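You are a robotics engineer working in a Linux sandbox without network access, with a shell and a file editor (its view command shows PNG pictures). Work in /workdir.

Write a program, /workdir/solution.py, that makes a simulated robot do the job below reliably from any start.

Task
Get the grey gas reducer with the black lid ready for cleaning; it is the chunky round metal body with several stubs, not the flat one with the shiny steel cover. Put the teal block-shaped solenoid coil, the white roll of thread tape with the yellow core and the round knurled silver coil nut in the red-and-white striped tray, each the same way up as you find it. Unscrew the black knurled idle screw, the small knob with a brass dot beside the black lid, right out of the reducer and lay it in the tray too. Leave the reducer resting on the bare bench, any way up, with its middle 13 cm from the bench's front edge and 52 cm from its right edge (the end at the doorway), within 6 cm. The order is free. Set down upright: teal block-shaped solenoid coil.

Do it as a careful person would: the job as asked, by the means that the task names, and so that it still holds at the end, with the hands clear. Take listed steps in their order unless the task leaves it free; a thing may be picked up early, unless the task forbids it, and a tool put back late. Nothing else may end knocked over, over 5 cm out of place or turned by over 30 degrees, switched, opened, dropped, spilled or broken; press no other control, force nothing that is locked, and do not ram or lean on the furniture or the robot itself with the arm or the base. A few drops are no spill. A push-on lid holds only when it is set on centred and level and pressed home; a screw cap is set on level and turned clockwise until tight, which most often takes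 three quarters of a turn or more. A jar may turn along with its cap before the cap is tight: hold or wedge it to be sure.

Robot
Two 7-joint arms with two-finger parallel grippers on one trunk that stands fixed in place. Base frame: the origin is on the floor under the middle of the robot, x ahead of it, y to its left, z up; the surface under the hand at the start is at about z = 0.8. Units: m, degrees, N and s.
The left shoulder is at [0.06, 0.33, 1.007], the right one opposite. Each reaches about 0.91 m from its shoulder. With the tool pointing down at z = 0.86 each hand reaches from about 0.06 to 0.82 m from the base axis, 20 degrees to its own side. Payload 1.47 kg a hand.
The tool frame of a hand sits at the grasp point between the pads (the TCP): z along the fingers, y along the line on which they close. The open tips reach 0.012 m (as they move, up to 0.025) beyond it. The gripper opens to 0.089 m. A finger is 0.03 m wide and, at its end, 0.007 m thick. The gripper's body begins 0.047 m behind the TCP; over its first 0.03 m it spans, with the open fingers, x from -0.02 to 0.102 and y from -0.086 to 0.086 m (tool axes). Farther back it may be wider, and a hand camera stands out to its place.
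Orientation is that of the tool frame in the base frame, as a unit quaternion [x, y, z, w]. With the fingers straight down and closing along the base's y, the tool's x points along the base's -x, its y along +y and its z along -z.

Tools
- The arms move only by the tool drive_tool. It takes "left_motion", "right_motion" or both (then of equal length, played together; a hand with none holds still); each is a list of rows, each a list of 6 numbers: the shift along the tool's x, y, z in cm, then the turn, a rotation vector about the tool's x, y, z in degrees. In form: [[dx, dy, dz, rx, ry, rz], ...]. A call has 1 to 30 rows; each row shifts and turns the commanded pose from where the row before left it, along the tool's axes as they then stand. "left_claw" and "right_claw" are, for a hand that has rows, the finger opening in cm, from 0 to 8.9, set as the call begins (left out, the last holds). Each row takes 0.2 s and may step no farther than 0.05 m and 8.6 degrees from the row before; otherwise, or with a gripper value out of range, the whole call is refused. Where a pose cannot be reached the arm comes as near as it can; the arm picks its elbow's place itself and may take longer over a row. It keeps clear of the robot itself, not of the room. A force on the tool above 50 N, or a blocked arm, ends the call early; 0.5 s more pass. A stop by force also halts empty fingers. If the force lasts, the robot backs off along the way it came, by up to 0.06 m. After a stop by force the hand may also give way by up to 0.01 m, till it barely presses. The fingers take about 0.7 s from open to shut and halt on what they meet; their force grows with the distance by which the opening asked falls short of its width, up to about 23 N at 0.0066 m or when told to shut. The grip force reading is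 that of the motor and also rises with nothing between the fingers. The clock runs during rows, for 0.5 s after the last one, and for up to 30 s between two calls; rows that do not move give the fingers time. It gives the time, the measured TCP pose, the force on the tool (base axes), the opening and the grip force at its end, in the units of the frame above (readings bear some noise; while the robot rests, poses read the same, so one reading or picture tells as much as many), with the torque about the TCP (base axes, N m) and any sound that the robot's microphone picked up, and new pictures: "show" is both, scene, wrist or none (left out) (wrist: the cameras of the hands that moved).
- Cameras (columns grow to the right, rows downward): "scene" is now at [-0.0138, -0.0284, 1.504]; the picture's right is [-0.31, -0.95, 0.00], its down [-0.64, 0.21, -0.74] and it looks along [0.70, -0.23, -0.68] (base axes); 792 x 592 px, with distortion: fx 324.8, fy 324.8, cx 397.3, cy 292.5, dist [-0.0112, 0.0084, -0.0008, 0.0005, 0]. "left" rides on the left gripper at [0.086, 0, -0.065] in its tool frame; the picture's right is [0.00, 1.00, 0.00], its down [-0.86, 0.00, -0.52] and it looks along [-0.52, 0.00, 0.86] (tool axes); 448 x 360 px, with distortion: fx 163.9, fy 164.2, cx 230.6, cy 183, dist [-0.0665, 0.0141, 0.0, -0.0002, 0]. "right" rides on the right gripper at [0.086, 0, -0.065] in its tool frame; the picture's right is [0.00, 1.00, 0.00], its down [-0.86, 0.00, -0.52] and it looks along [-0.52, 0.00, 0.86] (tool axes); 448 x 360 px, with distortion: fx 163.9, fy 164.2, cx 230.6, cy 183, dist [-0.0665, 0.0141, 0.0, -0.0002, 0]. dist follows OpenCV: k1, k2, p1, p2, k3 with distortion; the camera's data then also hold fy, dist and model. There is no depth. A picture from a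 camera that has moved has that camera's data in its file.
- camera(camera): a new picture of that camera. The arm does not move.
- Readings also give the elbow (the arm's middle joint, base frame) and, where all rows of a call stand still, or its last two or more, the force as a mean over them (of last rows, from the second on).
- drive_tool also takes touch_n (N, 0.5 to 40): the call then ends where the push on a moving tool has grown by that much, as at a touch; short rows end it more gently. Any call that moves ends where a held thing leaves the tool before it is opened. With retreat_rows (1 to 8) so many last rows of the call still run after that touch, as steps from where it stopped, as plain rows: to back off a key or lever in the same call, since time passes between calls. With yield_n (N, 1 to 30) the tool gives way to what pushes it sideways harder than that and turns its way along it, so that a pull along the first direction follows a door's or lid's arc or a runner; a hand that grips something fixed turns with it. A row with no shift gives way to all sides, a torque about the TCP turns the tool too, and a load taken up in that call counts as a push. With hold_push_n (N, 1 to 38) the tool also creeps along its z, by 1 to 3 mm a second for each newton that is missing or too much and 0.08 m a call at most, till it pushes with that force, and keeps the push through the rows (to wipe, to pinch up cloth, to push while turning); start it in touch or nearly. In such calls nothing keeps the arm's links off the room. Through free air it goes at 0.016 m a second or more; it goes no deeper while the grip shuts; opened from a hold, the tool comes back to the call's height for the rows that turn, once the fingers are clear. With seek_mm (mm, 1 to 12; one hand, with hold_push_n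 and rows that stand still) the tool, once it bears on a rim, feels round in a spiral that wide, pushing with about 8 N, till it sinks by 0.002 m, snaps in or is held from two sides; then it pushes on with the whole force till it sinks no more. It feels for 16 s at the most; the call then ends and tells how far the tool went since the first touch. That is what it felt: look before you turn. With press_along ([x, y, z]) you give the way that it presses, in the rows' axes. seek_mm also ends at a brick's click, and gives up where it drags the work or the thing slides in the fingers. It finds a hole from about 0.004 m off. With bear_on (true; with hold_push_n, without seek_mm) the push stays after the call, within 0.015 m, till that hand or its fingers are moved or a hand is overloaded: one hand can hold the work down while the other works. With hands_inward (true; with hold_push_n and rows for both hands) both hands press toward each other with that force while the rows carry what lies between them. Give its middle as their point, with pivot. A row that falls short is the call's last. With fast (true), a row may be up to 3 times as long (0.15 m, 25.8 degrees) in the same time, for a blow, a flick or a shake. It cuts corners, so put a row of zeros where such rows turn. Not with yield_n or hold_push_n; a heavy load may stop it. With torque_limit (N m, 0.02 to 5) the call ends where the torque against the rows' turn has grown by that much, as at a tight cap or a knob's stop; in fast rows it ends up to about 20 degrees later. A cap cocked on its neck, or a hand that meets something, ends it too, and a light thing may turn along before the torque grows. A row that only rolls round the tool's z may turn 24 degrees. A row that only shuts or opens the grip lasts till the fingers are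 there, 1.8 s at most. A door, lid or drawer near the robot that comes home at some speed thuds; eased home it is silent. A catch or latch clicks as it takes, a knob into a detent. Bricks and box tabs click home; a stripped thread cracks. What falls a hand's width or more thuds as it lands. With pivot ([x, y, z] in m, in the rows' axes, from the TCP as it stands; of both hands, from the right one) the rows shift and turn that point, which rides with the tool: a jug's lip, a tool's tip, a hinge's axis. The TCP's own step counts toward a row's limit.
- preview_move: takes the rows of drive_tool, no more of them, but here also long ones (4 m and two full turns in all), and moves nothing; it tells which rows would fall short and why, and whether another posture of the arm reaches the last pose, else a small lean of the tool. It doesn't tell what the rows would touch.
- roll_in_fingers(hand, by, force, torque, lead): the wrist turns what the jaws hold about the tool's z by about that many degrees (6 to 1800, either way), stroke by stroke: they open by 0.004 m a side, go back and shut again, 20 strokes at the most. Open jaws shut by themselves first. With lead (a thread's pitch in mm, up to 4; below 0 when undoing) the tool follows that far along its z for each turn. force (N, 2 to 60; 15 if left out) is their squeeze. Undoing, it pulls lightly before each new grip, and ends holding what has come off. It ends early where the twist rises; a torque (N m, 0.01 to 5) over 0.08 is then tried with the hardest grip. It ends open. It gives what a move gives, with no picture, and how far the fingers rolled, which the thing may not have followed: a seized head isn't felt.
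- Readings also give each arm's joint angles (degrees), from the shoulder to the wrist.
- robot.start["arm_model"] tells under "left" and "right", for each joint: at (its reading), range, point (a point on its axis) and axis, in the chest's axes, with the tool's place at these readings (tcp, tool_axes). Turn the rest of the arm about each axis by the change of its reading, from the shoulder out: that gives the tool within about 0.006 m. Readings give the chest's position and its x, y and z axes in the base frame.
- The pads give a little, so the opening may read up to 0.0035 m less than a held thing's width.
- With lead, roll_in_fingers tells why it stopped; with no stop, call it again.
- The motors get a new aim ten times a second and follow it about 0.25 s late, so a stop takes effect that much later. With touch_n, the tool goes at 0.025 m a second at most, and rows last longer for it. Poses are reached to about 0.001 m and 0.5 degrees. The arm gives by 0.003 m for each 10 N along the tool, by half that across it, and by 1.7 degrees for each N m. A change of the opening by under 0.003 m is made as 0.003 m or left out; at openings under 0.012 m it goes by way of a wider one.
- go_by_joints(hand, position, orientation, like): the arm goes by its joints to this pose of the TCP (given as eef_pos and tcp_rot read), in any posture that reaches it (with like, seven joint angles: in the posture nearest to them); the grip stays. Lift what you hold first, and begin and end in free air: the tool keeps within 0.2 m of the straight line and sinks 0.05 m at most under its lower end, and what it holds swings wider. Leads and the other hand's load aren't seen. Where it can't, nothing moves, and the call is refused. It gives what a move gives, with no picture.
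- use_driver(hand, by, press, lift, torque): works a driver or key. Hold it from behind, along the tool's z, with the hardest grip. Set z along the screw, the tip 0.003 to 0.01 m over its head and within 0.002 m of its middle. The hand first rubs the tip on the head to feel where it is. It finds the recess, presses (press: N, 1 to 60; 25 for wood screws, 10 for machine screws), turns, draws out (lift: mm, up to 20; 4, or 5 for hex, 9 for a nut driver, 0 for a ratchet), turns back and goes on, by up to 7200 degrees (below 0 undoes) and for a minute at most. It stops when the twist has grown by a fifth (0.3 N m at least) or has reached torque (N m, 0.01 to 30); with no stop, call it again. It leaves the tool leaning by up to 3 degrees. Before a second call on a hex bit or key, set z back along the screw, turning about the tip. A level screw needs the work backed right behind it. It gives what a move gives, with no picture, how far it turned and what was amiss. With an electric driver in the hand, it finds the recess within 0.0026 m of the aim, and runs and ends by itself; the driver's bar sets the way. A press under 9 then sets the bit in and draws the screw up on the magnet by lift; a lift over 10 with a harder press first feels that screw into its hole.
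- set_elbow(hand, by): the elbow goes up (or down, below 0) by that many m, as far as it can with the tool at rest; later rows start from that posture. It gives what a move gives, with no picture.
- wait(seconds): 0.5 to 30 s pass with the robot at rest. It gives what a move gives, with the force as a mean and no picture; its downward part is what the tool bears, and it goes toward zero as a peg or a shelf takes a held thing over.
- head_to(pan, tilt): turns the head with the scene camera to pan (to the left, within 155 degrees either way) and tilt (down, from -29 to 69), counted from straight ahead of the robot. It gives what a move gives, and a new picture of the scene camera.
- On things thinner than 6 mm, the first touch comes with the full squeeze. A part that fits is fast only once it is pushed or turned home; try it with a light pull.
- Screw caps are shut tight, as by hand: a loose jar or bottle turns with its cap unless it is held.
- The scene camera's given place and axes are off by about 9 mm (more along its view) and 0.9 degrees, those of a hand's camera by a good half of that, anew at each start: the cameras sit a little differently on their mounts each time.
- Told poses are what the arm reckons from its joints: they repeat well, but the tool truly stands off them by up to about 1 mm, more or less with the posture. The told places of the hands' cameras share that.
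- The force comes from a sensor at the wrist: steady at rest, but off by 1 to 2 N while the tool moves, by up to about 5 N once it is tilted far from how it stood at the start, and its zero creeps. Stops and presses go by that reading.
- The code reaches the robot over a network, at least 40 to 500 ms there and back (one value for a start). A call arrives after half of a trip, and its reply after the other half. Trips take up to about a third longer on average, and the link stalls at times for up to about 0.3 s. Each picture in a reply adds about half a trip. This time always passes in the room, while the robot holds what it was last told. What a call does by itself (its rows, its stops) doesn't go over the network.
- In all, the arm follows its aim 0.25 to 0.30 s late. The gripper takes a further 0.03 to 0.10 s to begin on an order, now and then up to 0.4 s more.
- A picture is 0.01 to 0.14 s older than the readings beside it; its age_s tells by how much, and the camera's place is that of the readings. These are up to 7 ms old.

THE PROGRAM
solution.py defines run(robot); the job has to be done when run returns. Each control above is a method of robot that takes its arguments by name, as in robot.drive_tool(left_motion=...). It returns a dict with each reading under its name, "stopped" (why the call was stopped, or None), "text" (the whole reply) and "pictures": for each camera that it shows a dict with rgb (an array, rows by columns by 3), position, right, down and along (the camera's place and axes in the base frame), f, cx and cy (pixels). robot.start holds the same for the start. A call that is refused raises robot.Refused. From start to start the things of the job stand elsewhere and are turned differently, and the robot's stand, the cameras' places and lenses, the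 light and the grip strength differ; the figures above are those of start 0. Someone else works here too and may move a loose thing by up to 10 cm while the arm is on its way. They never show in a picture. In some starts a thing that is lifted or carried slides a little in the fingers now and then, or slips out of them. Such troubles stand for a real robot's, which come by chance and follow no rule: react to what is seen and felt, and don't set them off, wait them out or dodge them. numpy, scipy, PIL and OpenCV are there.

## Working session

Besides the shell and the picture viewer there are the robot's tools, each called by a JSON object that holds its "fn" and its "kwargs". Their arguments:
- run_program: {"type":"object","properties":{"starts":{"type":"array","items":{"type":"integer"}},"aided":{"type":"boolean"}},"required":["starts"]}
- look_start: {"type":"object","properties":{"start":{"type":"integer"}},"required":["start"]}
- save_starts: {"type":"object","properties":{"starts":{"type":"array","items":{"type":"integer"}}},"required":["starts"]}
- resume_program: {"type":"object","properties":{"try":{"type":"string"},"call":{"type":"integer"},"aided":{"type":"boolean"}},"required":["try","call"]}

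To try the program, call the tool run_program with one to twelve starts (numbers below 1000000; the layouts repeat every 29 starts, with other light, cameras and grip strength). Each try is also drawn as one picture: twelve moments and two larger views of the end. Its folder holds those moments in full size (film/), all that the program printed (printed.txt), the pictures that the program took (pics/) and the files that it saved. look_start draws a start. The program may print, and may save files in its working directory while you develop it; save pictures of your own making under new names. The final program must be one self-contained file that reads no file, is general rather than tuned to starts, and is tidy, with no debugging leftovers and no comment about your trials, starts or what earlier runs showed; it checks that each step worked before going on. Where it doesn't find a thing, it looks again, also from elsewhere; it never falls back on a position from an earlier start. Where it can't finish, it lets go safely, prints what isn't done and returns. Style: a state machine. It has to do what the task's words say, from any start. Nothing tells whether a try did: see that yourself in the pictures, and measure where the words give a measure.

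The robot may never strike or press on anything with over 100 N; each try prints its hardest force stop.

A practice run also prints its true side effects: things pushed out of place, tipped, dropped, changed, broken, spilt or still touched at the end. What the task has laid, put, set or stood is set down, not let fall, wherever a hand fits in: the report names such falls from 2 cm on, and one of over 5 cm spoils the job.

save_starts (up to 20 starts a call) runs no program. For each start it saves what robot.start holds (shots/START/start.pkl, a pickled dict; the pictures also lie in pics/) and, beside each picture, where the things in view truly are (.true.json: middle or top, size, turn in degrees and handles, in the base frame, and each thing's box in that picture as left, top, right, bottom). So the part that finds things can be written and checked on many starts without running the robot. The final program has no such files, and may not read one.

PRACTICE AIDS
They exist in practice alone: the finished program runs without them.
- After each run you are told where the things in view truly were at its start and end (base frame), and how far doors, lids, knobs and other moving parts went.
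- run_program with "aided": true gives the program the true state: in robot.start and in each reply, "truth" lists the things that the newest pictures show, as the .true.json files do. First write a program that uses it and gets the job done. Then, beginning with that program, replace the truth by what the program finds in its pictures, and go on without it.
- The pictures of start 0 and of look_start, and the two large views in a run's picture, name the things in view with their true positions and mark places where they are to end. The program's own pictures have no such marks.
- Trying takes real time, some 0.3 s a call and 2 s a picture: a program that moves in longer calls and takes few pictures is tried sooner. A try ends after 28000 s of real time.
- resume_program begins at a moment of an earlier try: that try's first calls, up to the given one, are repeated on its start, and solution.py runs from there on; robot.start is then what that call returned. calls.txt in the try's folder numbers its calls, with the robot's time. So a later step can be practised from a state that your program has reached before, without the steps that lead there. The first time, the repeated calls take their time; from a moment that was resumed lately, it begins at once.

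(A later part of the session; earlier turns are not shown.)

```bash
cd /workdir; sed -n 1020,1519p solution.py
```

```text
        way = [shifted(pose, rise * Z) for pose, rise in zip(straight, rises)]
        if obstacles.clearance(shape, way[:1]) < 0.001 and lift > lowest + 0.02:
            return None
        if obstacles.clearance(shape, way[:3]) > 0.002 and obstacles.clearance(shape, way[3:] or way) > 0.007:
            way = between(start, way[0], step / 2.5, turn) + way
            return None if arm.follows(way[::2] + [release], joints) is None else way
    return None


def plan_carry(arm, start, joints, hold, targets, obstacles):
    """The pose at which the held thing rests at the best of the targets and the way there, or None."""
    hand, options = hand_shape(hold.width + RELEASE_PLAY), []
    for target, cost in targets:
        release = compose(target, hold.tool)
        heading = heading_of(release.R)
        room = obstacles.clearance(hand, [release, shifted(release, 0.02 * Z)])
        if room > 0 and abs(wrap(heading - arm.bearing(release))) < 160 and above_bench(hand, release):
            turn = abs(wrap(heading - heading_of(start.R)))
            stretch = max(release.R[:, 2] @ level(arm.bearing(release)), 0)  # a straight wrist tends to flip over
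            awkward = 0 if hold.name == "reducer" else 0.00001 * turn + 0.01 * stretch
            options.append((cost - min(room, 0.008) + awkward, release))
    tried = Counter()
    for _, release in sorted(options, key=lambda option: option[0]):
        heading = round(heading_of(release.R))
        tried[heading] += 1
        way = carry_way(arm, start, joints, release, hold, obstacles) if tried[heading] <= 2 else None
        if way:
            return release, way
    return None


def plan_grasp(name, pose, loose, arms, targets, obstacles):
    """The best grasp from which the part can be taken to one of the targets, or None."""
    for grasp in part_grasps(name, pose, loose, arms, obstacles)[:40]:
        joints = grasp.arm.follows([grasp.pose], grasp.arm.posture(backed(grasp.pose, HOVER)))
        hold = hold_of(name, pose, grasp.pose, grasp.width)
        if joints is not None and plan_carry(grasp.arm, grasp.pose, joints, hold, targets, obstacles):
            return grasp
    return None


# ---------------------------------------------------------------- the job

class State(Enum):
    SURVEY = auto()
    CHOOSE = auto()
    SEARCH = auto()
    APPROACH_PART = auto()
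    PICK_PART = auto()
    APPROACH_SCREW = auto()
    UNSCREW = auto()
    GRIP_REDUCER = auto()
    CARRY = auto()
    SET_DOWN = auto()
    RECOVER = auto()
    INSPECT = auto()
    FINISH = auto()
    DONE = auto()


TASKS = {"tape": "the thread tape is not in the tray, the right way up",
         "coil": "the solenoid coil does not stand upright in the tray",
         "nut": "the coil nut is not in the tray, the right way up",
         "screw": "the idle screw does not lie in the tray",
         "reducer": "the reducer does not rest at its place on the bare bench"}
MOST_TRIES, MOST_SETBACKS, MOST_STROKES = 8, 25, 90
# The right camera's round over the bench, mirrored for the left: what it looks at, from where, the hand's heading.
SURVEY = [((0.42, -0.15), (0.34, -0.16, 1.20), 170), ((0.58, -0.02), (0.42, -0.08, 1.12), 150),
          ((0.60, 0.00), (0.50, 0.08, 1.12), 100), ((0.55, -0.02), (0.58, 0.06, 1.13), 50),
          ((0.52, -0.05), (0.66, -0.04, 1.14), 0), ((0.56, -0.02), (0.62, -0.17, 1.12), -45),
          ((0.58, -0.02), (0.52, -0.21, 1.10), -85), ((0.62, 0.0), (0.60, -0.08, 1.15), 10)]
WORK_AREA = np.array([0.25, -0.45]), np.array([0.92, 0.42])


class Job:
    def __init__(self, robot):
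        self.link = Link(robot)
        self.right, self.left = Arm(self.link, "right"), Arm(self.link, "left")
        self.arm = self.right
        self.corner = None  # of the bench
        self.known = {}  # where each thing was last known to be
        self.doubtful = set()  # the things that may no longer be there
        self.snags = []  # where the fingers met something unknown
        self.task = self.grasp = self.hold = self.release = None
        self.strokes, self.screw_is_out, self.inspected = 0, False, False
        self.tries, self.postponed, self.searches, self.counts = Counter(), Counter(), Counter(), Counter()

    def run(self):
        state = State.SURVEY
        while state is not State.DONE:
            try:
                state = getattr(self, state.name.lower())()
            except Setback as setback:
                self.counts["setbacks"] += 1
                over = state is State.FINISH or self.counts["setbacks"] > MOST_SETBACKS + 3
                state = State.DONE if over else State.RECOVER
        for task in self.pending():
            print(f"Not done: {TASKS[task]}.")

    # what is known

    @property
    def goal(self):
        return compose(self.corner, Pose(GOAL_FROM_CORNER, np.eye(3)))

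    def sure(self):
        return {name: pose for name, pose in self.known.items() if name not in self.doubtful}

    def obstacles(self, *without):
        surroundings = [] if self.corner is None else [placed(SURROUNDINGS, self.corner)]
        return Obstacles({name: pose for name, pose in self.known.items() if name not in without},
                         surroundings + self.snags)

    def is_done(self, name):
        sure = self.sure()
        if name not in sure or "tray" not in sure or self.corner is None:
            return False
        pose = sure[name]
        if name == "reducer":
            return np.linalg.norm((pose.p - self.goal.p)[:2]) < 0.045 and foot_of(name, pose) < BENCH_Z + 0.008
        return is_upright(pose) and in_tray(pose, sure["tray"]) and foot_of(name, pose) < BENCH_Z + 0.011

    def pending(self):
        return [task for task in TASKS if not self.is_done(task)]

    def note(self, name, pose):
        """Records a sighting, or that the thing was not seen; returns whether it was."""
        if pose is None:
            self.doubtful.add(name)
            return False
        if name == "tray" and name in self.known and gap(pose, self.known[name])[0] > 0.006:
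            for part in [part for part in PARTS if part in self.known and in_tray(self.known[part], self.known[name])]:
                self.known[part] = compose(pose, relative(self.known[part], self.known[name]))
        self.known[name] = pose
        self.doubtful.discard(name)
        self.searches[name] = 0
        return True

    def see(self, name, *views, strictness=1.0):
        return self.note(name, track(name, self.known[name], views, self.sure(), strictness))

    # looking

    def use(self, arm):
        if arm is not self.arm:
            self.arm.park(self.obstacles())
            self.arm = arm
        return arm

    def travel(self, goal, opening=None):
        self.arm.travel(goal, self.obstacles(), opening, self.hold.load if self.hold else None)

    def look(self):
        return self.arm.look(self.hold.load if self.hold else None)

    def overview(self):
        """Pictures of the whole work area, each time from slightly other places; the first calibrate the camera."""
        arm, views = self.arm, []
        mirror = np.array([1, -arm.side, 1])
        offset = 0.03 * level(100 * self.counts["overviews", arm]) if self.counts["overviews", arm] else 0.0
        self.counts["overviews", arm] += 1
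        if arm.pose.p[2] < 1.05:
            self.travel(arm.ready, WIDE_OPEN)
        for target, eye, heading in SURVEY:
            pose = looking_at(mirror * (*target, MAT_Z), mirror * eye + offset, -arm.side * heading)
            if arm.posture(pose) is not None:
                arm.jump(pose)
                views.append(self.look())
        if arm.camera_error is None:
            arm.camera_error = mounting_error(views)
            for view in views:
                view.correct(arm.camera_error)
        return views

    def look_round(self, point, attempt=0):
        """Pictures of a place on the bench from several sides."""
        bearing = azimuth_of(point - self.arm.shoulder)
        sides = bearing - self.arm.side * (np.array([-120, -40, 40, 120]) + (0, 25, -15)[attempt % 3])
        return self.look_from(np.append(point[:2], MAT_Z + 0.01), [(side, 0.13, 0.16, side) for side in sides])

    def look_at_reducer(self, attempt=0):
        """Pictures of the reducer from the side of its stubs."""
        reducer = self.known["reducer"]
        yaw, wider = azimuth_of(reducer.R[:, 0]), 1 + 0.15 * attempt
        return self.look_from(reducer.p, [(yaw + side, wider * reach, wider * height, yaw + heading)
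                                          for side, reach, height, heading
                                          in ((10, 0.17, 0.20, -25), (85, 0.12, 0.24, -5), (55, 0.17, 0.17, -5))])

    def look_from(self, point, viewpoints):
        """Pictures from those viewpoints (side, distance, height, heading) that the hand can get to, or near to."""
        arm, views, obstacles = self.arm, [], self.obstacles()
        shape = np.vstack([hand_shape(WIDE_OPEN)] + ([as_spheres(self.hold.load)] if self.hold else []))
        for side, distance, height, heading in viewpoints:
            inward = unit((arm.shoulder - point) * [1, 1, 0])
            eyes = (point + distance * level(side) + (height + higher) * Z + nearer * inward
                    for nearer, higher in itertools.product((0.0, 0.05, 0.1, 0.16), (0.0, 0.04, 0.09)))
            poses = (looking_at(point, eye, heading) for eye in eyes)
            pose = next((pose for pose in poses if obstacles.clearance(shape, [pose]) > 0.03
                         and arm.posture(pose) is not None), None)
            try:
                if pose is not None:
                    self.travel(pose, WIDE_OPEN)
                    views.append(self.look())
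            except NoWay:
                continue
        if len(views) < 2:
            raise Setback("too few viewpoints could be reached")
        return views

    # the states

    def survey(self):
        """Finds the bench's corner and all things that are not surely known."""
        self.counts["surveys"] += 1
        if self.counts["surveys"] == 1:
            self.left.jump(self.left.rest)
        self.use(self.right)
        views = self.overview()
        for name in LOOKS:
            if name not in self.sure() and (name != "screw" or self.screw_is_out):
                self.note(name, search(name, views, *WORK_AREA, self.sure()))
        if self.corner is None and "tray" in self.known:
            self.corner = find_corner(views, (0.15, -0.8), self.known["tray"].p[:2] - 0.07)
        return State.CHOOSE

    def choose(self):
        """Picks the next task, and first has whatever it needs looked for."""
        if self.counts["setbacks"] > MOST_SETBACKS:
            return State.FINISH
        if self.corner is None:
            return State.SURVEY if self.counts["surveys"] < 4 else State.FINISH
        if any(self.searches[name] < 2 + self.postponed[name] for name in self.doubtful):
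            return State.SEARCH
        if self.hold:
            return State.CARRY
        if "tray" in self.doubtful:
            self.postponed["tray"] += 1
            return State.CHOOSE if self.postponed["tray"] < 4 else State.FINISH
        open_tasks = [task for task in self.pending() if self.tries[task] < MOST_TRIES]
        if "screw" in open_tasks and "reducer" in open_tasks and not self.screw_is_out:
            open_tasks.remove("reducer")  # at its new place the knob is hard to reach
        if not open_tasks:
            return State.FINISH if self.inspected else State.INSPECT
        self.task = min(open_tasks, key=lambda task: self.postponed[task] + self.tries[task] // 4)
        self.tries[self.task] += 1
        self.inspected = False
        in_reducer = self.task == "screw" and not self.screw_is_out
        if ("reducer" if in_reducer else self.task) in self.doubtful:
            return self.postpone()
        if in_reducer:
            return State.APPROACH_SCREW
        return State.GRIP_REDUCER if self.task == "reducer" else State.APPROACH_PART

    def postpone(self):
        self.postponed[self.task] += 1
        self.snags = []
        return State.CHOOSE

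    def search(self):
        """Looks for a doubtful thing round its last place, and every third time over the whole bench."""
        name = min((name for name in LOOKS if name in self.doubtful), key=lambda name: self.searches[name]
                   - self.postponed[name])
        attempt = self.searches[name]
        self.searches[name] += 1
        if name not in self.known or attempt % 3 == 2:
            views, area = self.overview(), WORK_AREA
        else:
            point = self.known[name].p
            if name == "reducer":
                self.use(self.arm if self.hold else self.right)
                views = self.look_at_reducer(1 + attempt % 3)
            else:
                views = self.look_round(point, attempt)
            area = point[:2] - 0.2, point[:2] + 0.2
        self.note(name, search(name, views, *area, self.sure()))
        return State.CHOOSE

    def targets(self, name, obstacles, on_bench, lying=None):
        if name == "reducer":
            return reducer_places(self.goal, obstacles)
        if on_bench:
            return spare_places(name, lying, self.corner, obstacles)
        return tray_places(name, self.known["tray"], obstacles)

    def choose_grasp(self, name):
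        """A grasp for taking a part to the tray, else for standing it up on the bench, else for merely moving it."""
        pose, obstacles = self.known[name], self.obstacles(name)
        for on_bench, loose in ((False, False), (True, False), (True, True)):
            targets = self.targets(name, obstacles, on_bench, pose.R if loose else None)
            grasp = plan_grasp(name, pose, loose, (self.right, self.left), targets, obstacles)
            if grasp:
                return grasp
        return None

    def approach_part(self):
        self.grasp = self.choose_grasp(self.task)
        if self.grasp is None:
            return self.postpone()
        arm, tool, _, opening, _ = self.grasp
        if self.use(arm).camera_error is None:
            self.overview()
        self.travel(backed(tool, HOVER), opening)
        return State.PICK_PART if self.follow_part() else State.CHOOSE

    def follow_part(self):
        """Moves the grasp along with a fresh sighting of the part; returns whether it is still good."""
        before = self.known[self.task]
        if not self.see(self.task, self.look(), strictness=0.7):
            return False
        after, tool = self.known[self.task], self.grasp.pose
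        turn = 0 if self.task in ROUND_PARTS else rotation_vector(after.R @ before.R.T)[2]
        self.grasp = self.grasp._replace(pose=Pose(after.p + rz(turn) @ (tool.p - before.p), rz(turn) @ tool.R))
        return np.linalg.norm(after.p - before.p) < 0.01 and abs(turn) < 15

    def pick_part(self):
        arm, name, part = self.arm, self.task, PARTS[self.task]
        arm.go(backed(self.grasp.pose, min(part.height, WIDE_BAND) + 0.012), step=0.02)
        if not self.follow_part():
            arm.go(backed(self.grasp.pose, HOVER), step=0.02)
            return State.CHOOSE
        _, tool, width, opening, loose = self.grasp
        arm.go(backed(tool, min(part.height, WIDE_BAND) + 0.006), step=0.02)
        self.doubtful.add(name)
        if arm.feel(tool):
            if gap(arm.pose, tool)[0] > 0.35 * part.height:
                tips = np.outer((-1, 1), (opening / 2 + 0.004) * Y) + fingertip(opening) * Z
                self.snags.append(placed(tips, arm.pose))
                raise Setback(f"the fingers met something on their way down to the {name}")
            arm.go(backed(arm.pose, 0.002))
        found = arm.grip(part.width - 0.010)
        if not (part.width if loose else width) - 0.005 < found < width + 0.005:
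            raise Setback(f"the fingers did not close on the {name}")
        return self.take(hold_of(name, self.known[name], arm.pose, found, loose))

    def take(self, hold):
        self.hold, self.snags = hold, []
        self.known.pop(hold.name, None)
        self.doubtful.discard(hold.name)
        return State.CARRY

    def let_go(self):
        """Opens the fingers and takes them away from the thing, which is to be looked at before it counts."""
        arm, hold = self.arm, self.hold
        self.hold = None
        self.known[hold.name] = compose(arm.pose, inverted(hold.tool))
        self.doubtful.add(hold.name)
        if hold.name == "reducer":
            arm.grip(WIDE_OPEN)
            sink = arm.pose.p[2] - MAT_Z - drum_grip(REDUCER_STANCE).p[2]
            if sink > 0.002:  # it has tipped in the grip and lies on the lower finger, which lets it down
                arm.feel(at_height(backed(arm.pose, sink), arm.pose.p[2] - sink), 16.0)
            arm.go(backed(arm.pose, 0.10), step=0.015)
        else:
            arm.grip(hold.width + RELEASE_PLAY)
            arm.go(shifted(arm.pose, HOVER * Z), step=0.015)

    def approach_screw(self):
        arm = self.use(self.right)
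        views = self.look_at_reducer()
        if not self.see("reducer", *views):
            return State.CHOOSE
        grip = knob_grip(self.known["reducer"])
        self.travel(backed(grip, 0.06), PARTS["screw"].width + KNOB_PLAY)
        arm.go(backed(grip, 0.03))
        raised = min(self.strokes * STROKE_LEAD, THREAD_LENGTH)
        knob = compose(self.known["reducer"], Pose(KNOB_TOP + (raised - KNOB_HALF) * Z, np.eye(3)))
        if self.tries["screw"] % 2 and not shows(KNOB, knob, self.look(), 0.003):  # every other try goes by touch
            self.doubtful.add("reducer")
            raise Setback("the knob is not where it should be")
        if arm.feel(grip) and gap(arm.pose, grip)[0] > 0.003:
            self.doubtful.add("reducer")
            raise Setback("the fingers met something on their way to the screw")
        return State.UNSCREW

    def unscrew(self):
        """Turns the knob a sixth of a turn at a time; near the end of its thread, tries whether it comes away."""
        arm, width, rest = self.arm, PARTS["screw"].width, None
        for stroke in range(MOST_STROKES):
            stopped = arm.rows([STILL] * 2 + [[0, 0, 0, 0, 0, -20]] * 3, width - 0.009)
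            if stopped or abs(arm.opening - width) > 0.004:
                if stroke == 0 and self.strokes > 0 and arm.opening < width:
                    self.screw_is_out = True
                    self.note("screw", standing("screw", np.eye(3), at_height(arm.pose, MAT_Z).p))
                    self.doubtful.add("screw")
                raise Setback("the fingers did not close on the knob")
            self.strokes += 1
            if rest is not None and self.strokes * STROKE_LEAD > THREAD_LENGTH - 0.0007 and self.comes_away(rest):
                self.screw_is_out = True
                self.take(drawn_screw(arm.opening))
                arm.go(backed(arm.pose, 0.025), step=0.005)
                return State.CARRY
            arm.grip(width + KNOB_PLAY)
            rest = arm.force
            if arm.rows([[0, 0, 0, 0, 0, 20]] * 3):
                raise Setback("the fingers caught on the reducer")
        raise Setback("the screw does not come out")

    def comes_away(self, rest):
        """Pulls a little further each time; if something holds against it, eases the hand back."""
        arm, pulled = self.arm, 0.0
        for pull in (0.15, 0.15, 0.2, 0.4):
            arm.rows([[0, 0, -pull, 0, 0, 0]] + [STILL] * 4)
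            pulled += pull
            if (arm.force - rest) @ arm.pose.R[:, 2] > 1.5:
                arm.rows([[0, 0, pulled, 0, 0, 0]])
                return False
        return arm.opening > PARTS["screw"].width - 0.004

    def grip_reducer(self):
        arm = self.use(self.right)
        views = self.look_at_reducer()
        if not self.see("reducer", *views):
            return State.CHOOSE
        self.travel(backed(drum_grip(self.known["reducer"]), 0.10), WIDE_OPEN)
        views.append(self.look())
        if not (self.see("reducer", views[-1]) and self.see("reducer", *views)):
            return State.CHOOSE
        grip = drum_grip(self.known["reducer"])
        arm.go(backed(grip, 0.075), step=0.02)
        self.doubtful.add("reducer")
        arm.feel(grip, 4.0)
        if gap(arm.pose, grip)[0] > 0.005:
            raise Setback("the fingers did not get round the reducer")
        width = arm.grip(DRUM_WIDTH - 0.025)
        if abs(width - DRUM_WIDTH) > 0.007:
            raise Setback("the fingers did not close on the reducer")
        return self.take(hold_of("reducer", self.known["reducer"], arm.pose, width))

    def carry(self):
        """Takes the held thing low over the bench to above its place."""
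        arm, hold, obstacles = self.arm, self.hold, self.obstacles()
        for_tray = hold.name in PARTS and hold.lying is None and "tray" not in self.doubtful
        for on_bench in (False, True) if for_tray else (True,):
            targets = self.targets(hold.name, obstacles, on_bench, hold.lying)
            plan = plan_carry(arm, arm.pose, arm.joints, hold, targets, obstacles)
            if plan:
                break
        else:
            raise NoWay(f"no way was found to carry the {hold.name}")
        self.release, way = plan
        arm.arrive(way)
        if arm.opening < hold.width - 0.006:
            raise Setback(f"the {hold.name} has slipped out")
        if on_bench or self.counts["tray missed"] > 5 or shows(TRAY, self.known["tray"], self.look(), 0.004):
            return State.SET_DOWN
        self.counts["tray missed"] += 1
        self.doubtful.add("tray")
        return State.CHOOSE

    def set_down(self):
        """Lowers the held thing until it touches, lets go and looks whether it rests there."""
        arm, name, above = self.arm, self.hold.name, self.arm.pose
        target = compose(self.release, inverted(self.hold.tool))
        touched = arm.feel(shifted(self.release, -0.007 * Z), {"reducer": 9.0, "screw": 1.5}.get(name, 2.5))
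        early = touched and arm.pose.p[2] > self.release.p[2] + 0.014
        if early and name != "reducer" and not self.counts["blocked", name]:
            self.counts["blocked", name] += 1
            arm.go(above, step=0.01)
            self.doubtful |= {"tray"} | {part for part in PARTS if self.is_done(part)}
            return State.CHOOSE
        self.let_go()
        self.known[name] = target
        self.see(name, self.look())
        return State.CHOOSE

    def recover(self):
        """Gets the hand into free air after a setback. What it still holds is set down where it is."""
        arm, hold = self.arm, self.hold
        if hold:
            if arm.opening > hold.width - 0.006 and not self.link.has_dropped:
                arm.feel(shifted(arm.pose, (BENCH_Z - 0.005 - placed(hold.load, arm.pose)[:, 2].min()) * Z),
                         9.0 if hold.name == "reducer" else 2.5)
            self.let_go()
        elif arm.pose.p[2] < 1.0:
            arm.grip(arm.opening + 0.012)
            arm.play(between(arm.pose, backed(arm.pose, 0.09), 0.02, 7.0))
        return State.CHOOSE

    def inspect(self):
        """Looks afresh at all that has been done."""
        self.inspected = True
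        self.counts["inspections"] += 1
        if self.counts["inspections"] < 4:
            self.use(self.right)
            if self.is_done("reducer"):
                self.see("reducer", *self.look_at_reducer())
            views = self.look_round(self.known["tray"].p)
            for name in ["tray"] + [part for part in PARTS if self.is_done(part)]:
                self.see(name, *views)
        return State.CHOOSE

    def finish(self):
        if self.hold:
            self.recover()
        self.arm.park(self.obstacles())
        return State.DONE


def run(robot):
    Job(robot).run()
```

```bash
cd /workdir; cat > dev/endm.py <<'EOF'
import sys, glob, numpy as np, cv2, os
# montage of the last four right-camera pictures (tray inspection) of each try
runs = sys.argv[1:]
rows=[]
for r in runs:
    fs = sorted(glob.glob(f'runs/{r}/pics/*_right.png'), key=lambda f:int(os.path.basename(f).split('_')[0]))[-4:]
    ims=[]
    for f in fs:
        im=cv2.imread(f)
        c=im[183-85:183+85, 230-115:230+115]
        c=cv2.resize(c,None,fx=2,fy=2,interpolation=cv2.INTER_CUBIC)
        cv2.putText(c,r+' '+os.path.basename(f)[:3],(4,16),cv2.FONT_HERSHEY_SIMPLEX,0.55,(0,255,0),1)
        ims.append(c)
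    rows.append(np.hstack(ims))
cv2.imwrite('dev/m.png',np.vstack(rows))
EOF
python3 dev/endm.py 039_start110 039_start111 039_start112 039_start113; cp dev/m.png dev/m1.png
python3 dev/endm.py 039_start114 039_start115 039_start116 039_start117; cp dev/m.png dev/m2.png
python3 dev/endm.py 039_start118 039_start119 039_start120 039_start121; cp dev/m.png dev/m3.png
```

```text
(no output)
```

View /workdir/dev/m1.png

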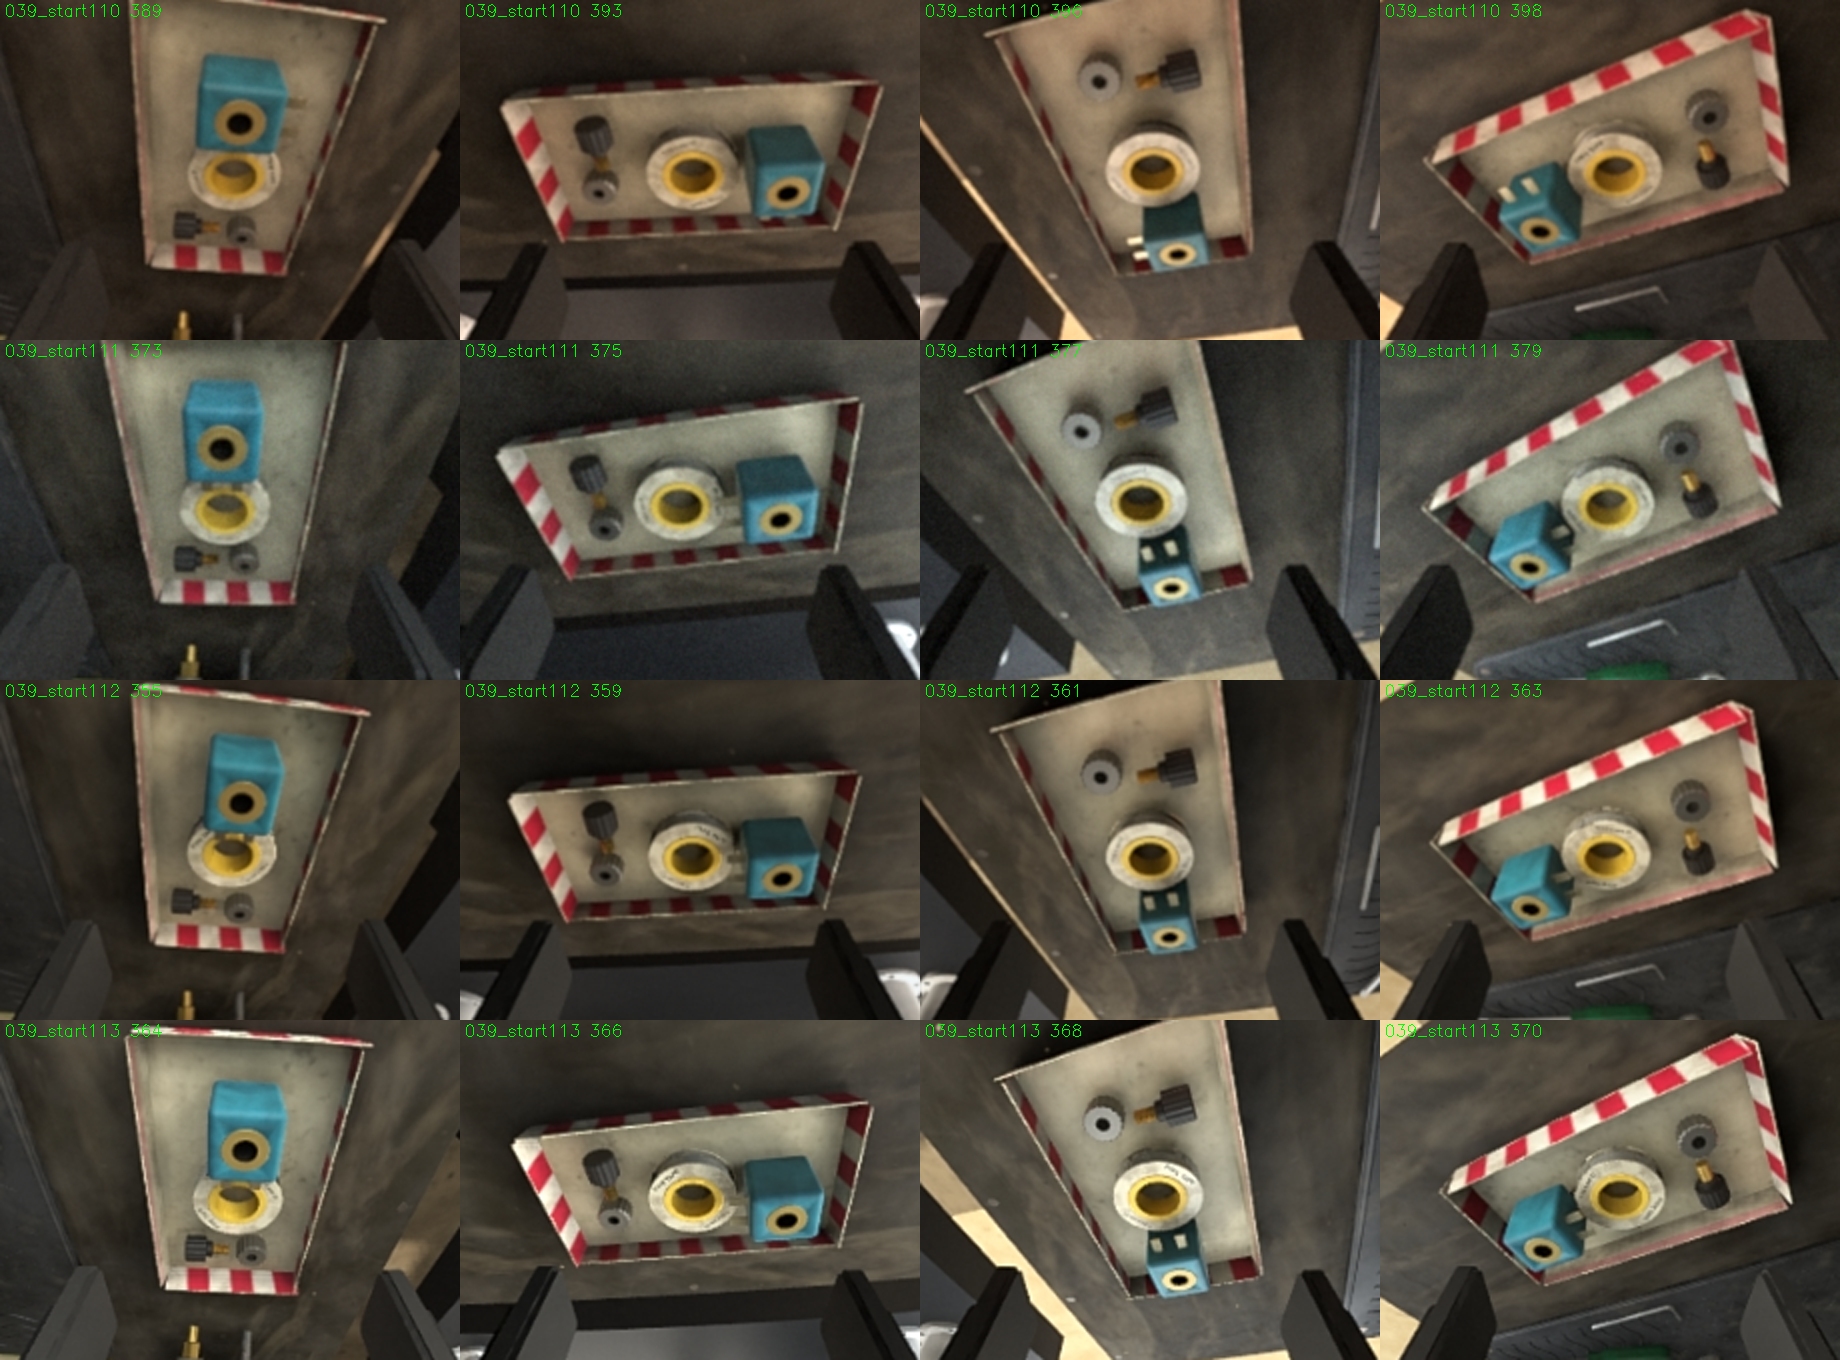

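View /workdir/dev/m2.png

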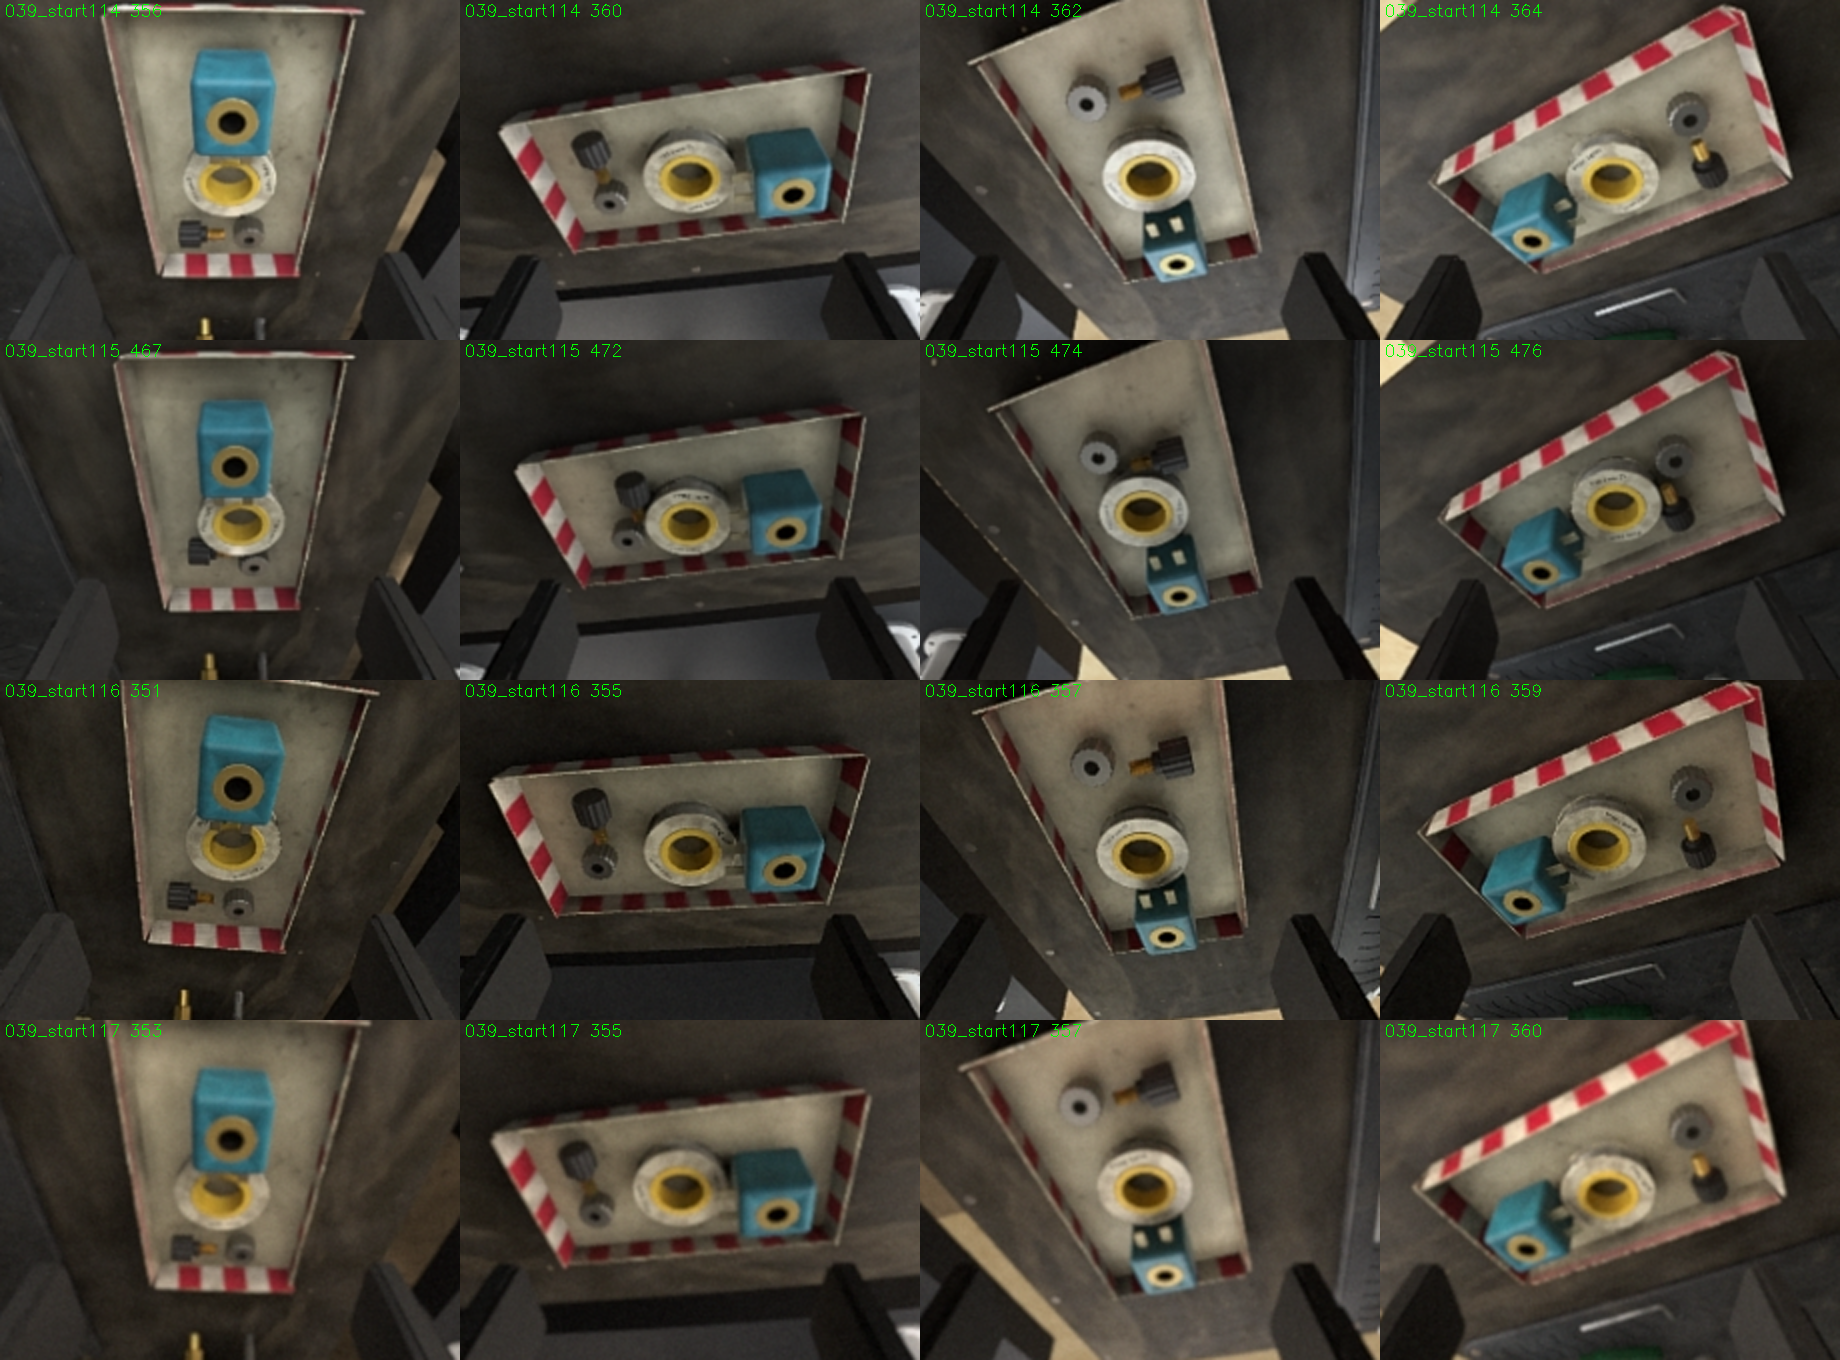

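View /workdir/dev/m3.png

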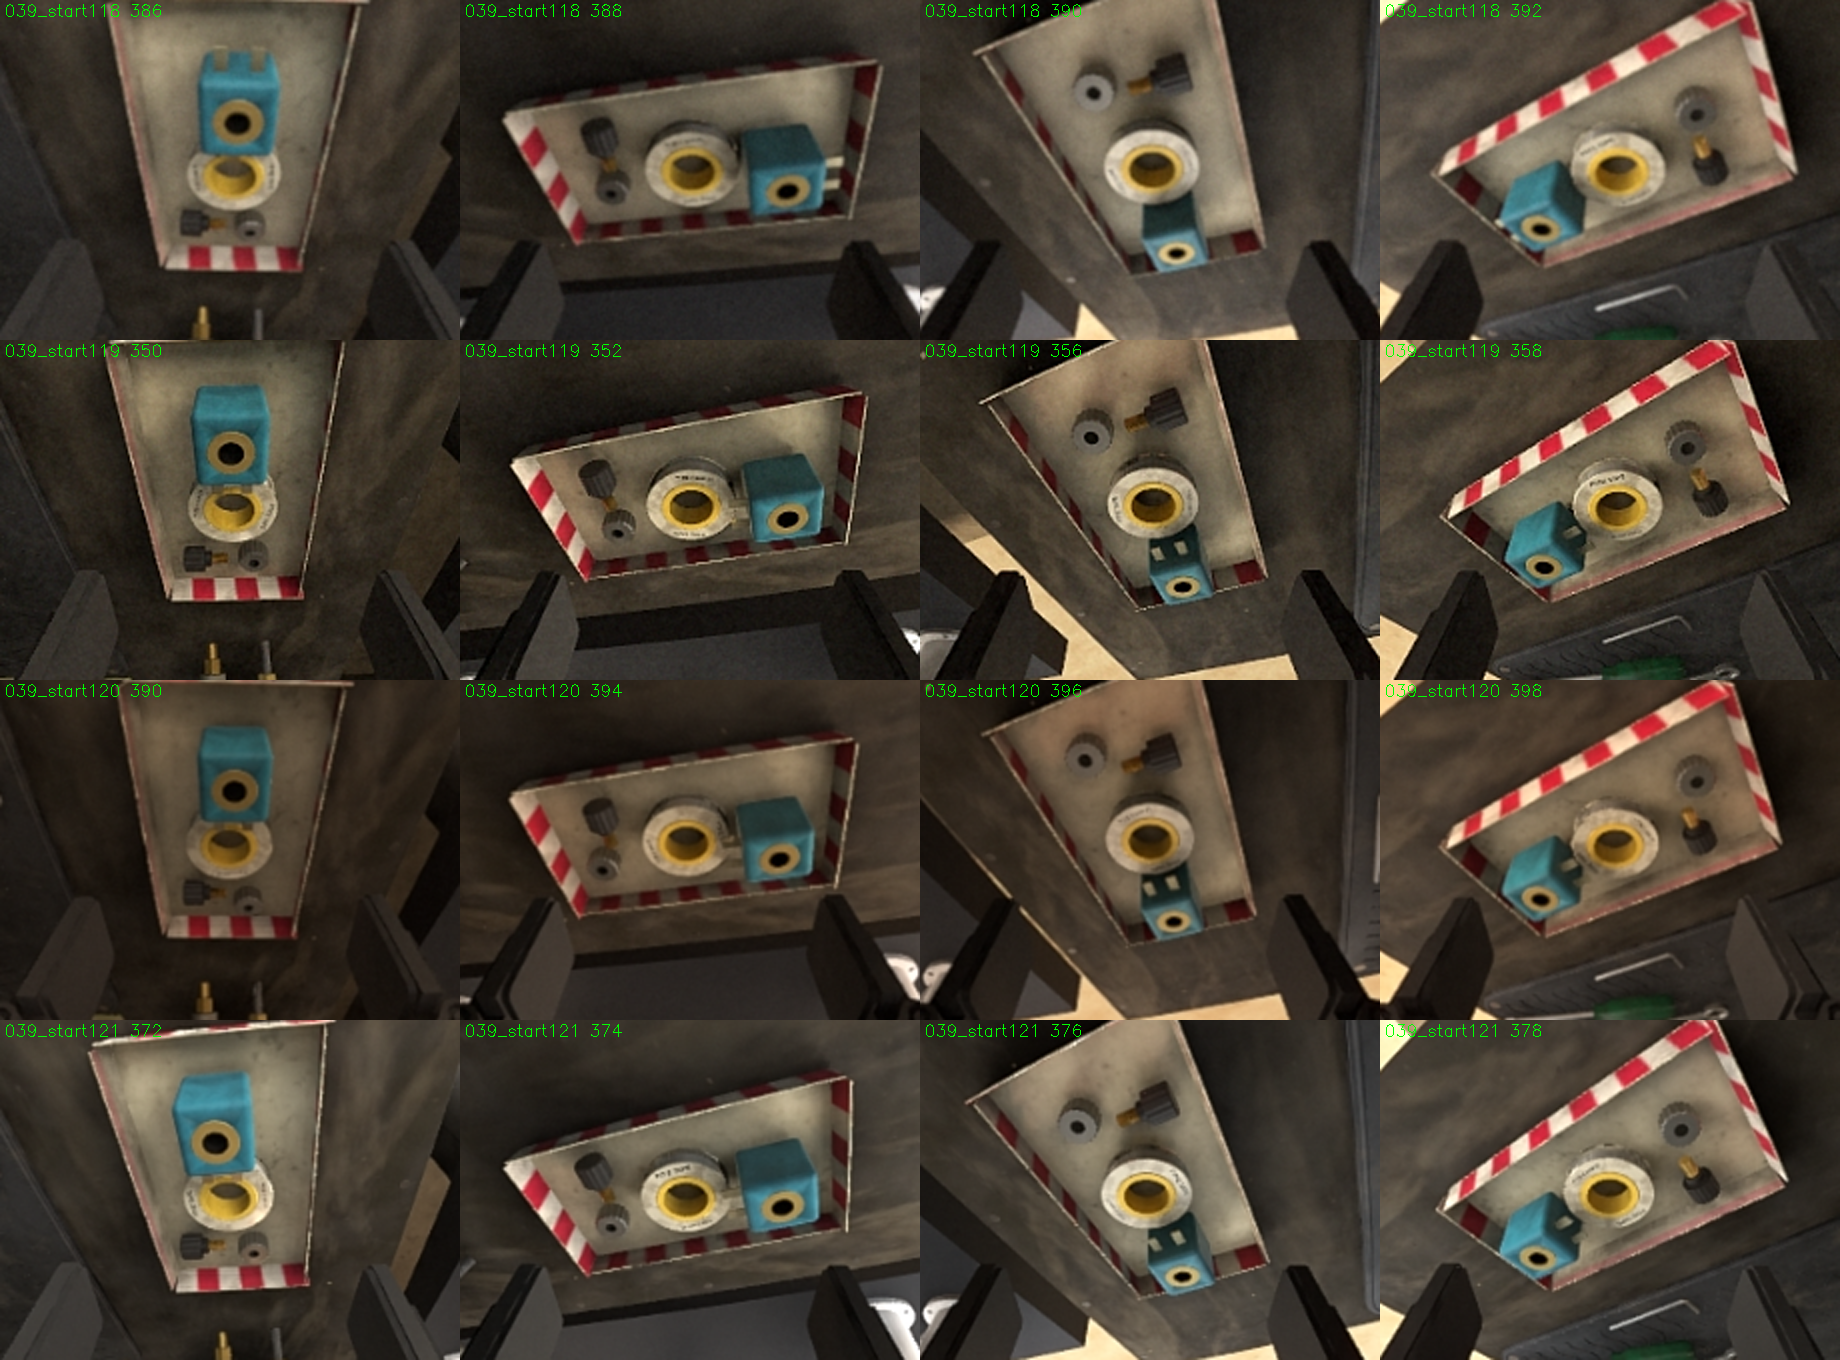

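```bash
cd /workdir; head -30 runs/039_start115/calls.txt | cut -c1-220; wc -l runs/039_start1*/calls.txt; grep -il "left the tool" runs/039_start1*/calls.txt
```

```text
1 3.7 s go_by_joints
2 5.7 s go_by_joints
3 6.2 s camera
4 8.1 s go_by_joints
5 8.5 s camera
6 11.2 s go_by_joints
7 11.5 s camera
8 13.8 s go_by_joints
9 14.2 s camera
10 16.4 s go_by_joints
11 16.7 s camera
12 18.7 s go_by_joints
13 19.0 s camera
14 21.1 s go_by_joints
15 21.5 s camera
16 24.5 s go_by_joints
17 24.8 s camera
18 58.9 s drive_tool
19 60.4 s drive_tool
20 60.7 s camera
21 62.5 s drive_tool
22 62.9 s camera
23 64.5 s drive_tool
24 71.5 s drive_tool
25 73.8 s drive_tool
26 74.1 s camera
27 78.2 s drive_tool
28 78.5 s camera
29 83.9 s drive_tool
30 84.2 s camera
  354 runs/039_start110/calls.txt
  339 runs/039_start111/calls.txt
  322 runs/039_start112/calls.txt
  329 runs/039_start113/calls.txt
  320 runs/039_start114/calls.txt
  430 runs/039_start115/calls.txt
  318 runs/039_start116/calls.txt
  318 runs/039_start117/calls.txt
  348 runs/039_start118/calls.txt
  316 runs/039_start119/calls.txt
  355 runs/039_start120/calls.txt
  337 runs/039_start121/calls.txt
 4086 total
```

View /workdir/runs/039_start115/film.png

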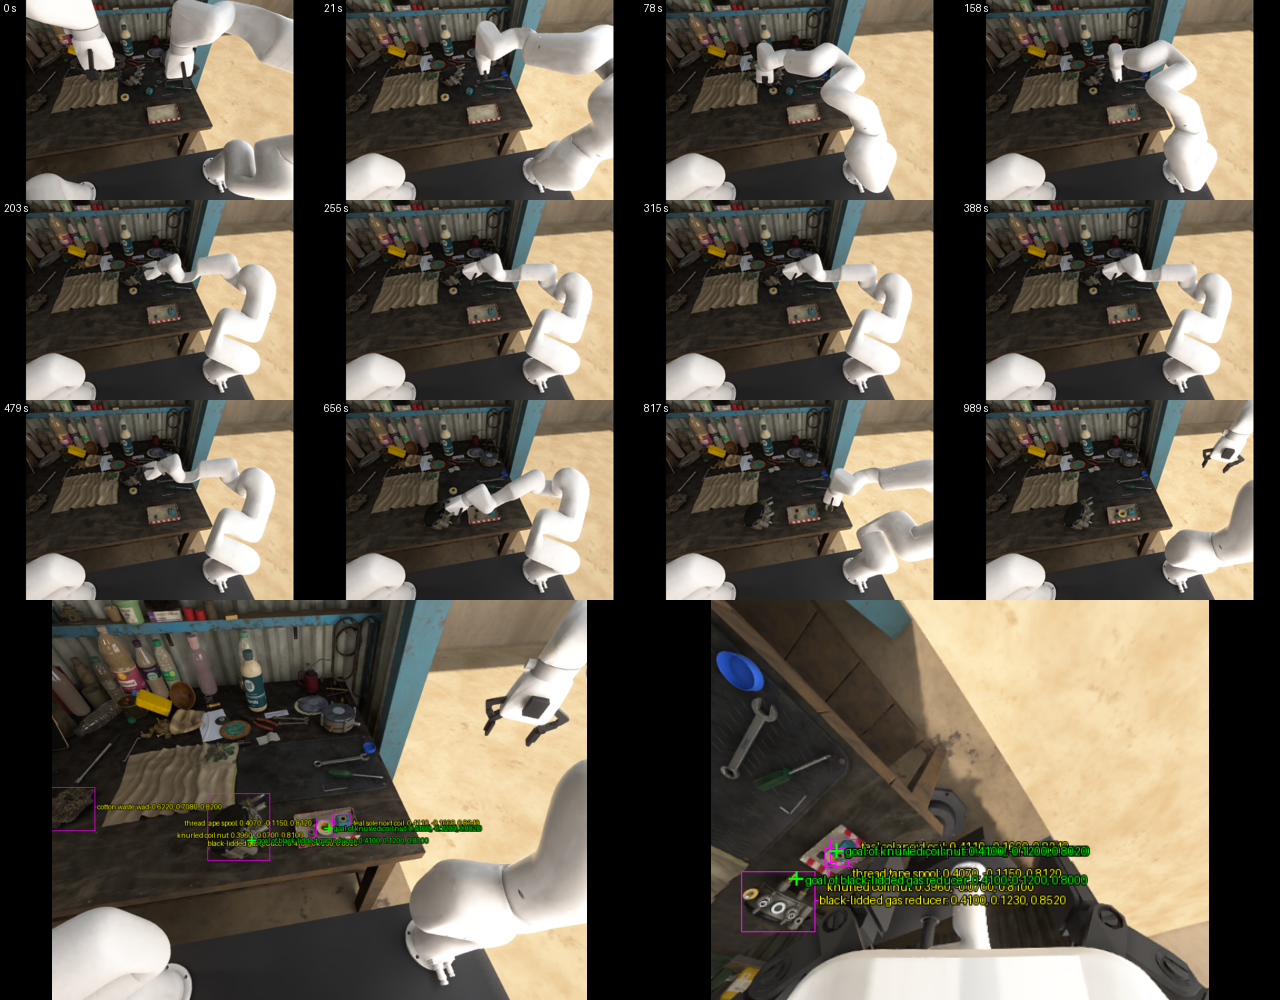

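```bash
cd /workdir; cat > dev/allm.py <<'EOF'
import sys, glob, numpy as np, cv2, os
r=sys.argv[1]; lo=int(sys.argv[2]); hi=int(sys.argv[3]); cols=int(sys.argv[4]) if len(sys.argv)>4 else 6
num=lambda f:int(os.path.basename(f).split('_')[0])
fs=[f for f in sorted(glob.glob(f'runs/{r}/pics/*_right.png')+glob.glob(f'runs/{r}/pics/*_left.png'),key=num) if lo<=num(f)<=hi]
ims=[]
w=1860//cols; h=int(w*360/448)
for f in fs:
    im=cv2.imread(f); im=np.uint8(255*(im/255.)**0.7)
    im=cv2.resize(im,(w,h),interpolation=cv2.INTER_AREA)
    cv2.putText(im,os.path.basename(f)[:-4],(4,16),cv2.FONT_HERSHEY_SIMPLEX,0.55,(0,255,0),1); ims.append(im)
while len(ims)%cols: ims.append(np.zeros_like(ims[0]))
cv2.imwrite('dev/m.png',np.vstack([np.hstack(ims[i:i+cols]) for i in range(0,len(ims),cols)]))
print(len(fs))
EOF
ls runs/039_start115/pics/*.png | sed 's/.*\///; s/.png//' | tr '\n' ' '; echo; grep -n camera runs/039_start115/calls.txt | awk '{printf "%s@%s ", $1,$2}'; python3 dev/allm.py 039_start115 20 110
```

```text
000_left 000_right 000_scene 004_right 006_right 009_right 011_right 014_right 016_right 018_right 021_right 025_right 027_right 033_right 036_right 039_right 041_right 045_right 047_right 054_right 059_right 061_right 063_right 070_right 074_right 077_right 079_right 081_right 085_right 318_right 322_right 324_right 327_right 329_right 331_right 341_right 344_right 346_right 351_right 356_right 358_right 360_right 362_right 365_right 367_right 369_right 372_right 375_right 377_right 379_right 381_right 384_right 387_right 389_right 391_right 394_right 396_right 398_right 400_right 406_right 410_right 412_right 416_right 418_right 420_right 422_right 425_right 427_right 432_right 436_right 438_right 440_right 442_right 444_right 446_right 449_right 454_right 458_right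 460_right 462_right 464_right 467_right 472_right 474_right 476_right 
3:3@6.2 5:5@8.5 7:7@11.5 9:9@14.2 11:11@16.7 13:13@19.0 15:15@21.5 17:17@24.8 20:20@60.7 22:22@62.9 26:26@74.1 28:28@78.5 30:30@84.2 32:32@88.2 35:35@127.1 37:37@128.9 42:42@142.1 46:46@150.1 48:48@154.5 50:50@156.5 55:55@167.9 59:59@175.6 61:61@182.3 63:63@185.9 65:65@188.0 68:68@193.1 280:280@606.5 284:284@614.8 286:286@619.6 288:288@623.1 290:290@625.1 292:292@627.5 301:301@658.1 304:304@669.6 306:306@671.6 311:311@683.5 315:315@694.4 317:317@698.7 319:319@703.0 321:321@707.3 324:324@718.5 326:326@722.8 328:328@727.0 330:330@731.3 333:333@745.1 335:335@749.4 337:337@753.8 339:339@758.1 342:342@768.7 344:344@773.0 346:346@777.3 348:348@781.6 351:351@791.6 353:353@795.9 355:355@800.2 357:357@804.5 362:362@821.7 366:366@834.6 368:368@836.4 372:372@846.5 374:374@850.7 376:376@854.9 378:378@859.1 380:380@873.8 382:382@875.8 387:387@888.4 391:391@895.3 393:393@898.5 395:395@902.7 397:397@906.9 399:399@911.1 401:401@919.3 403:403@921.3 408:408@933.8 412:412@940.2 414:414@943.8 416:416@947.6 418:418@951.1 421:421@962.7 425:425@973.7 427:427@978.0 429:429@982.2 19
```

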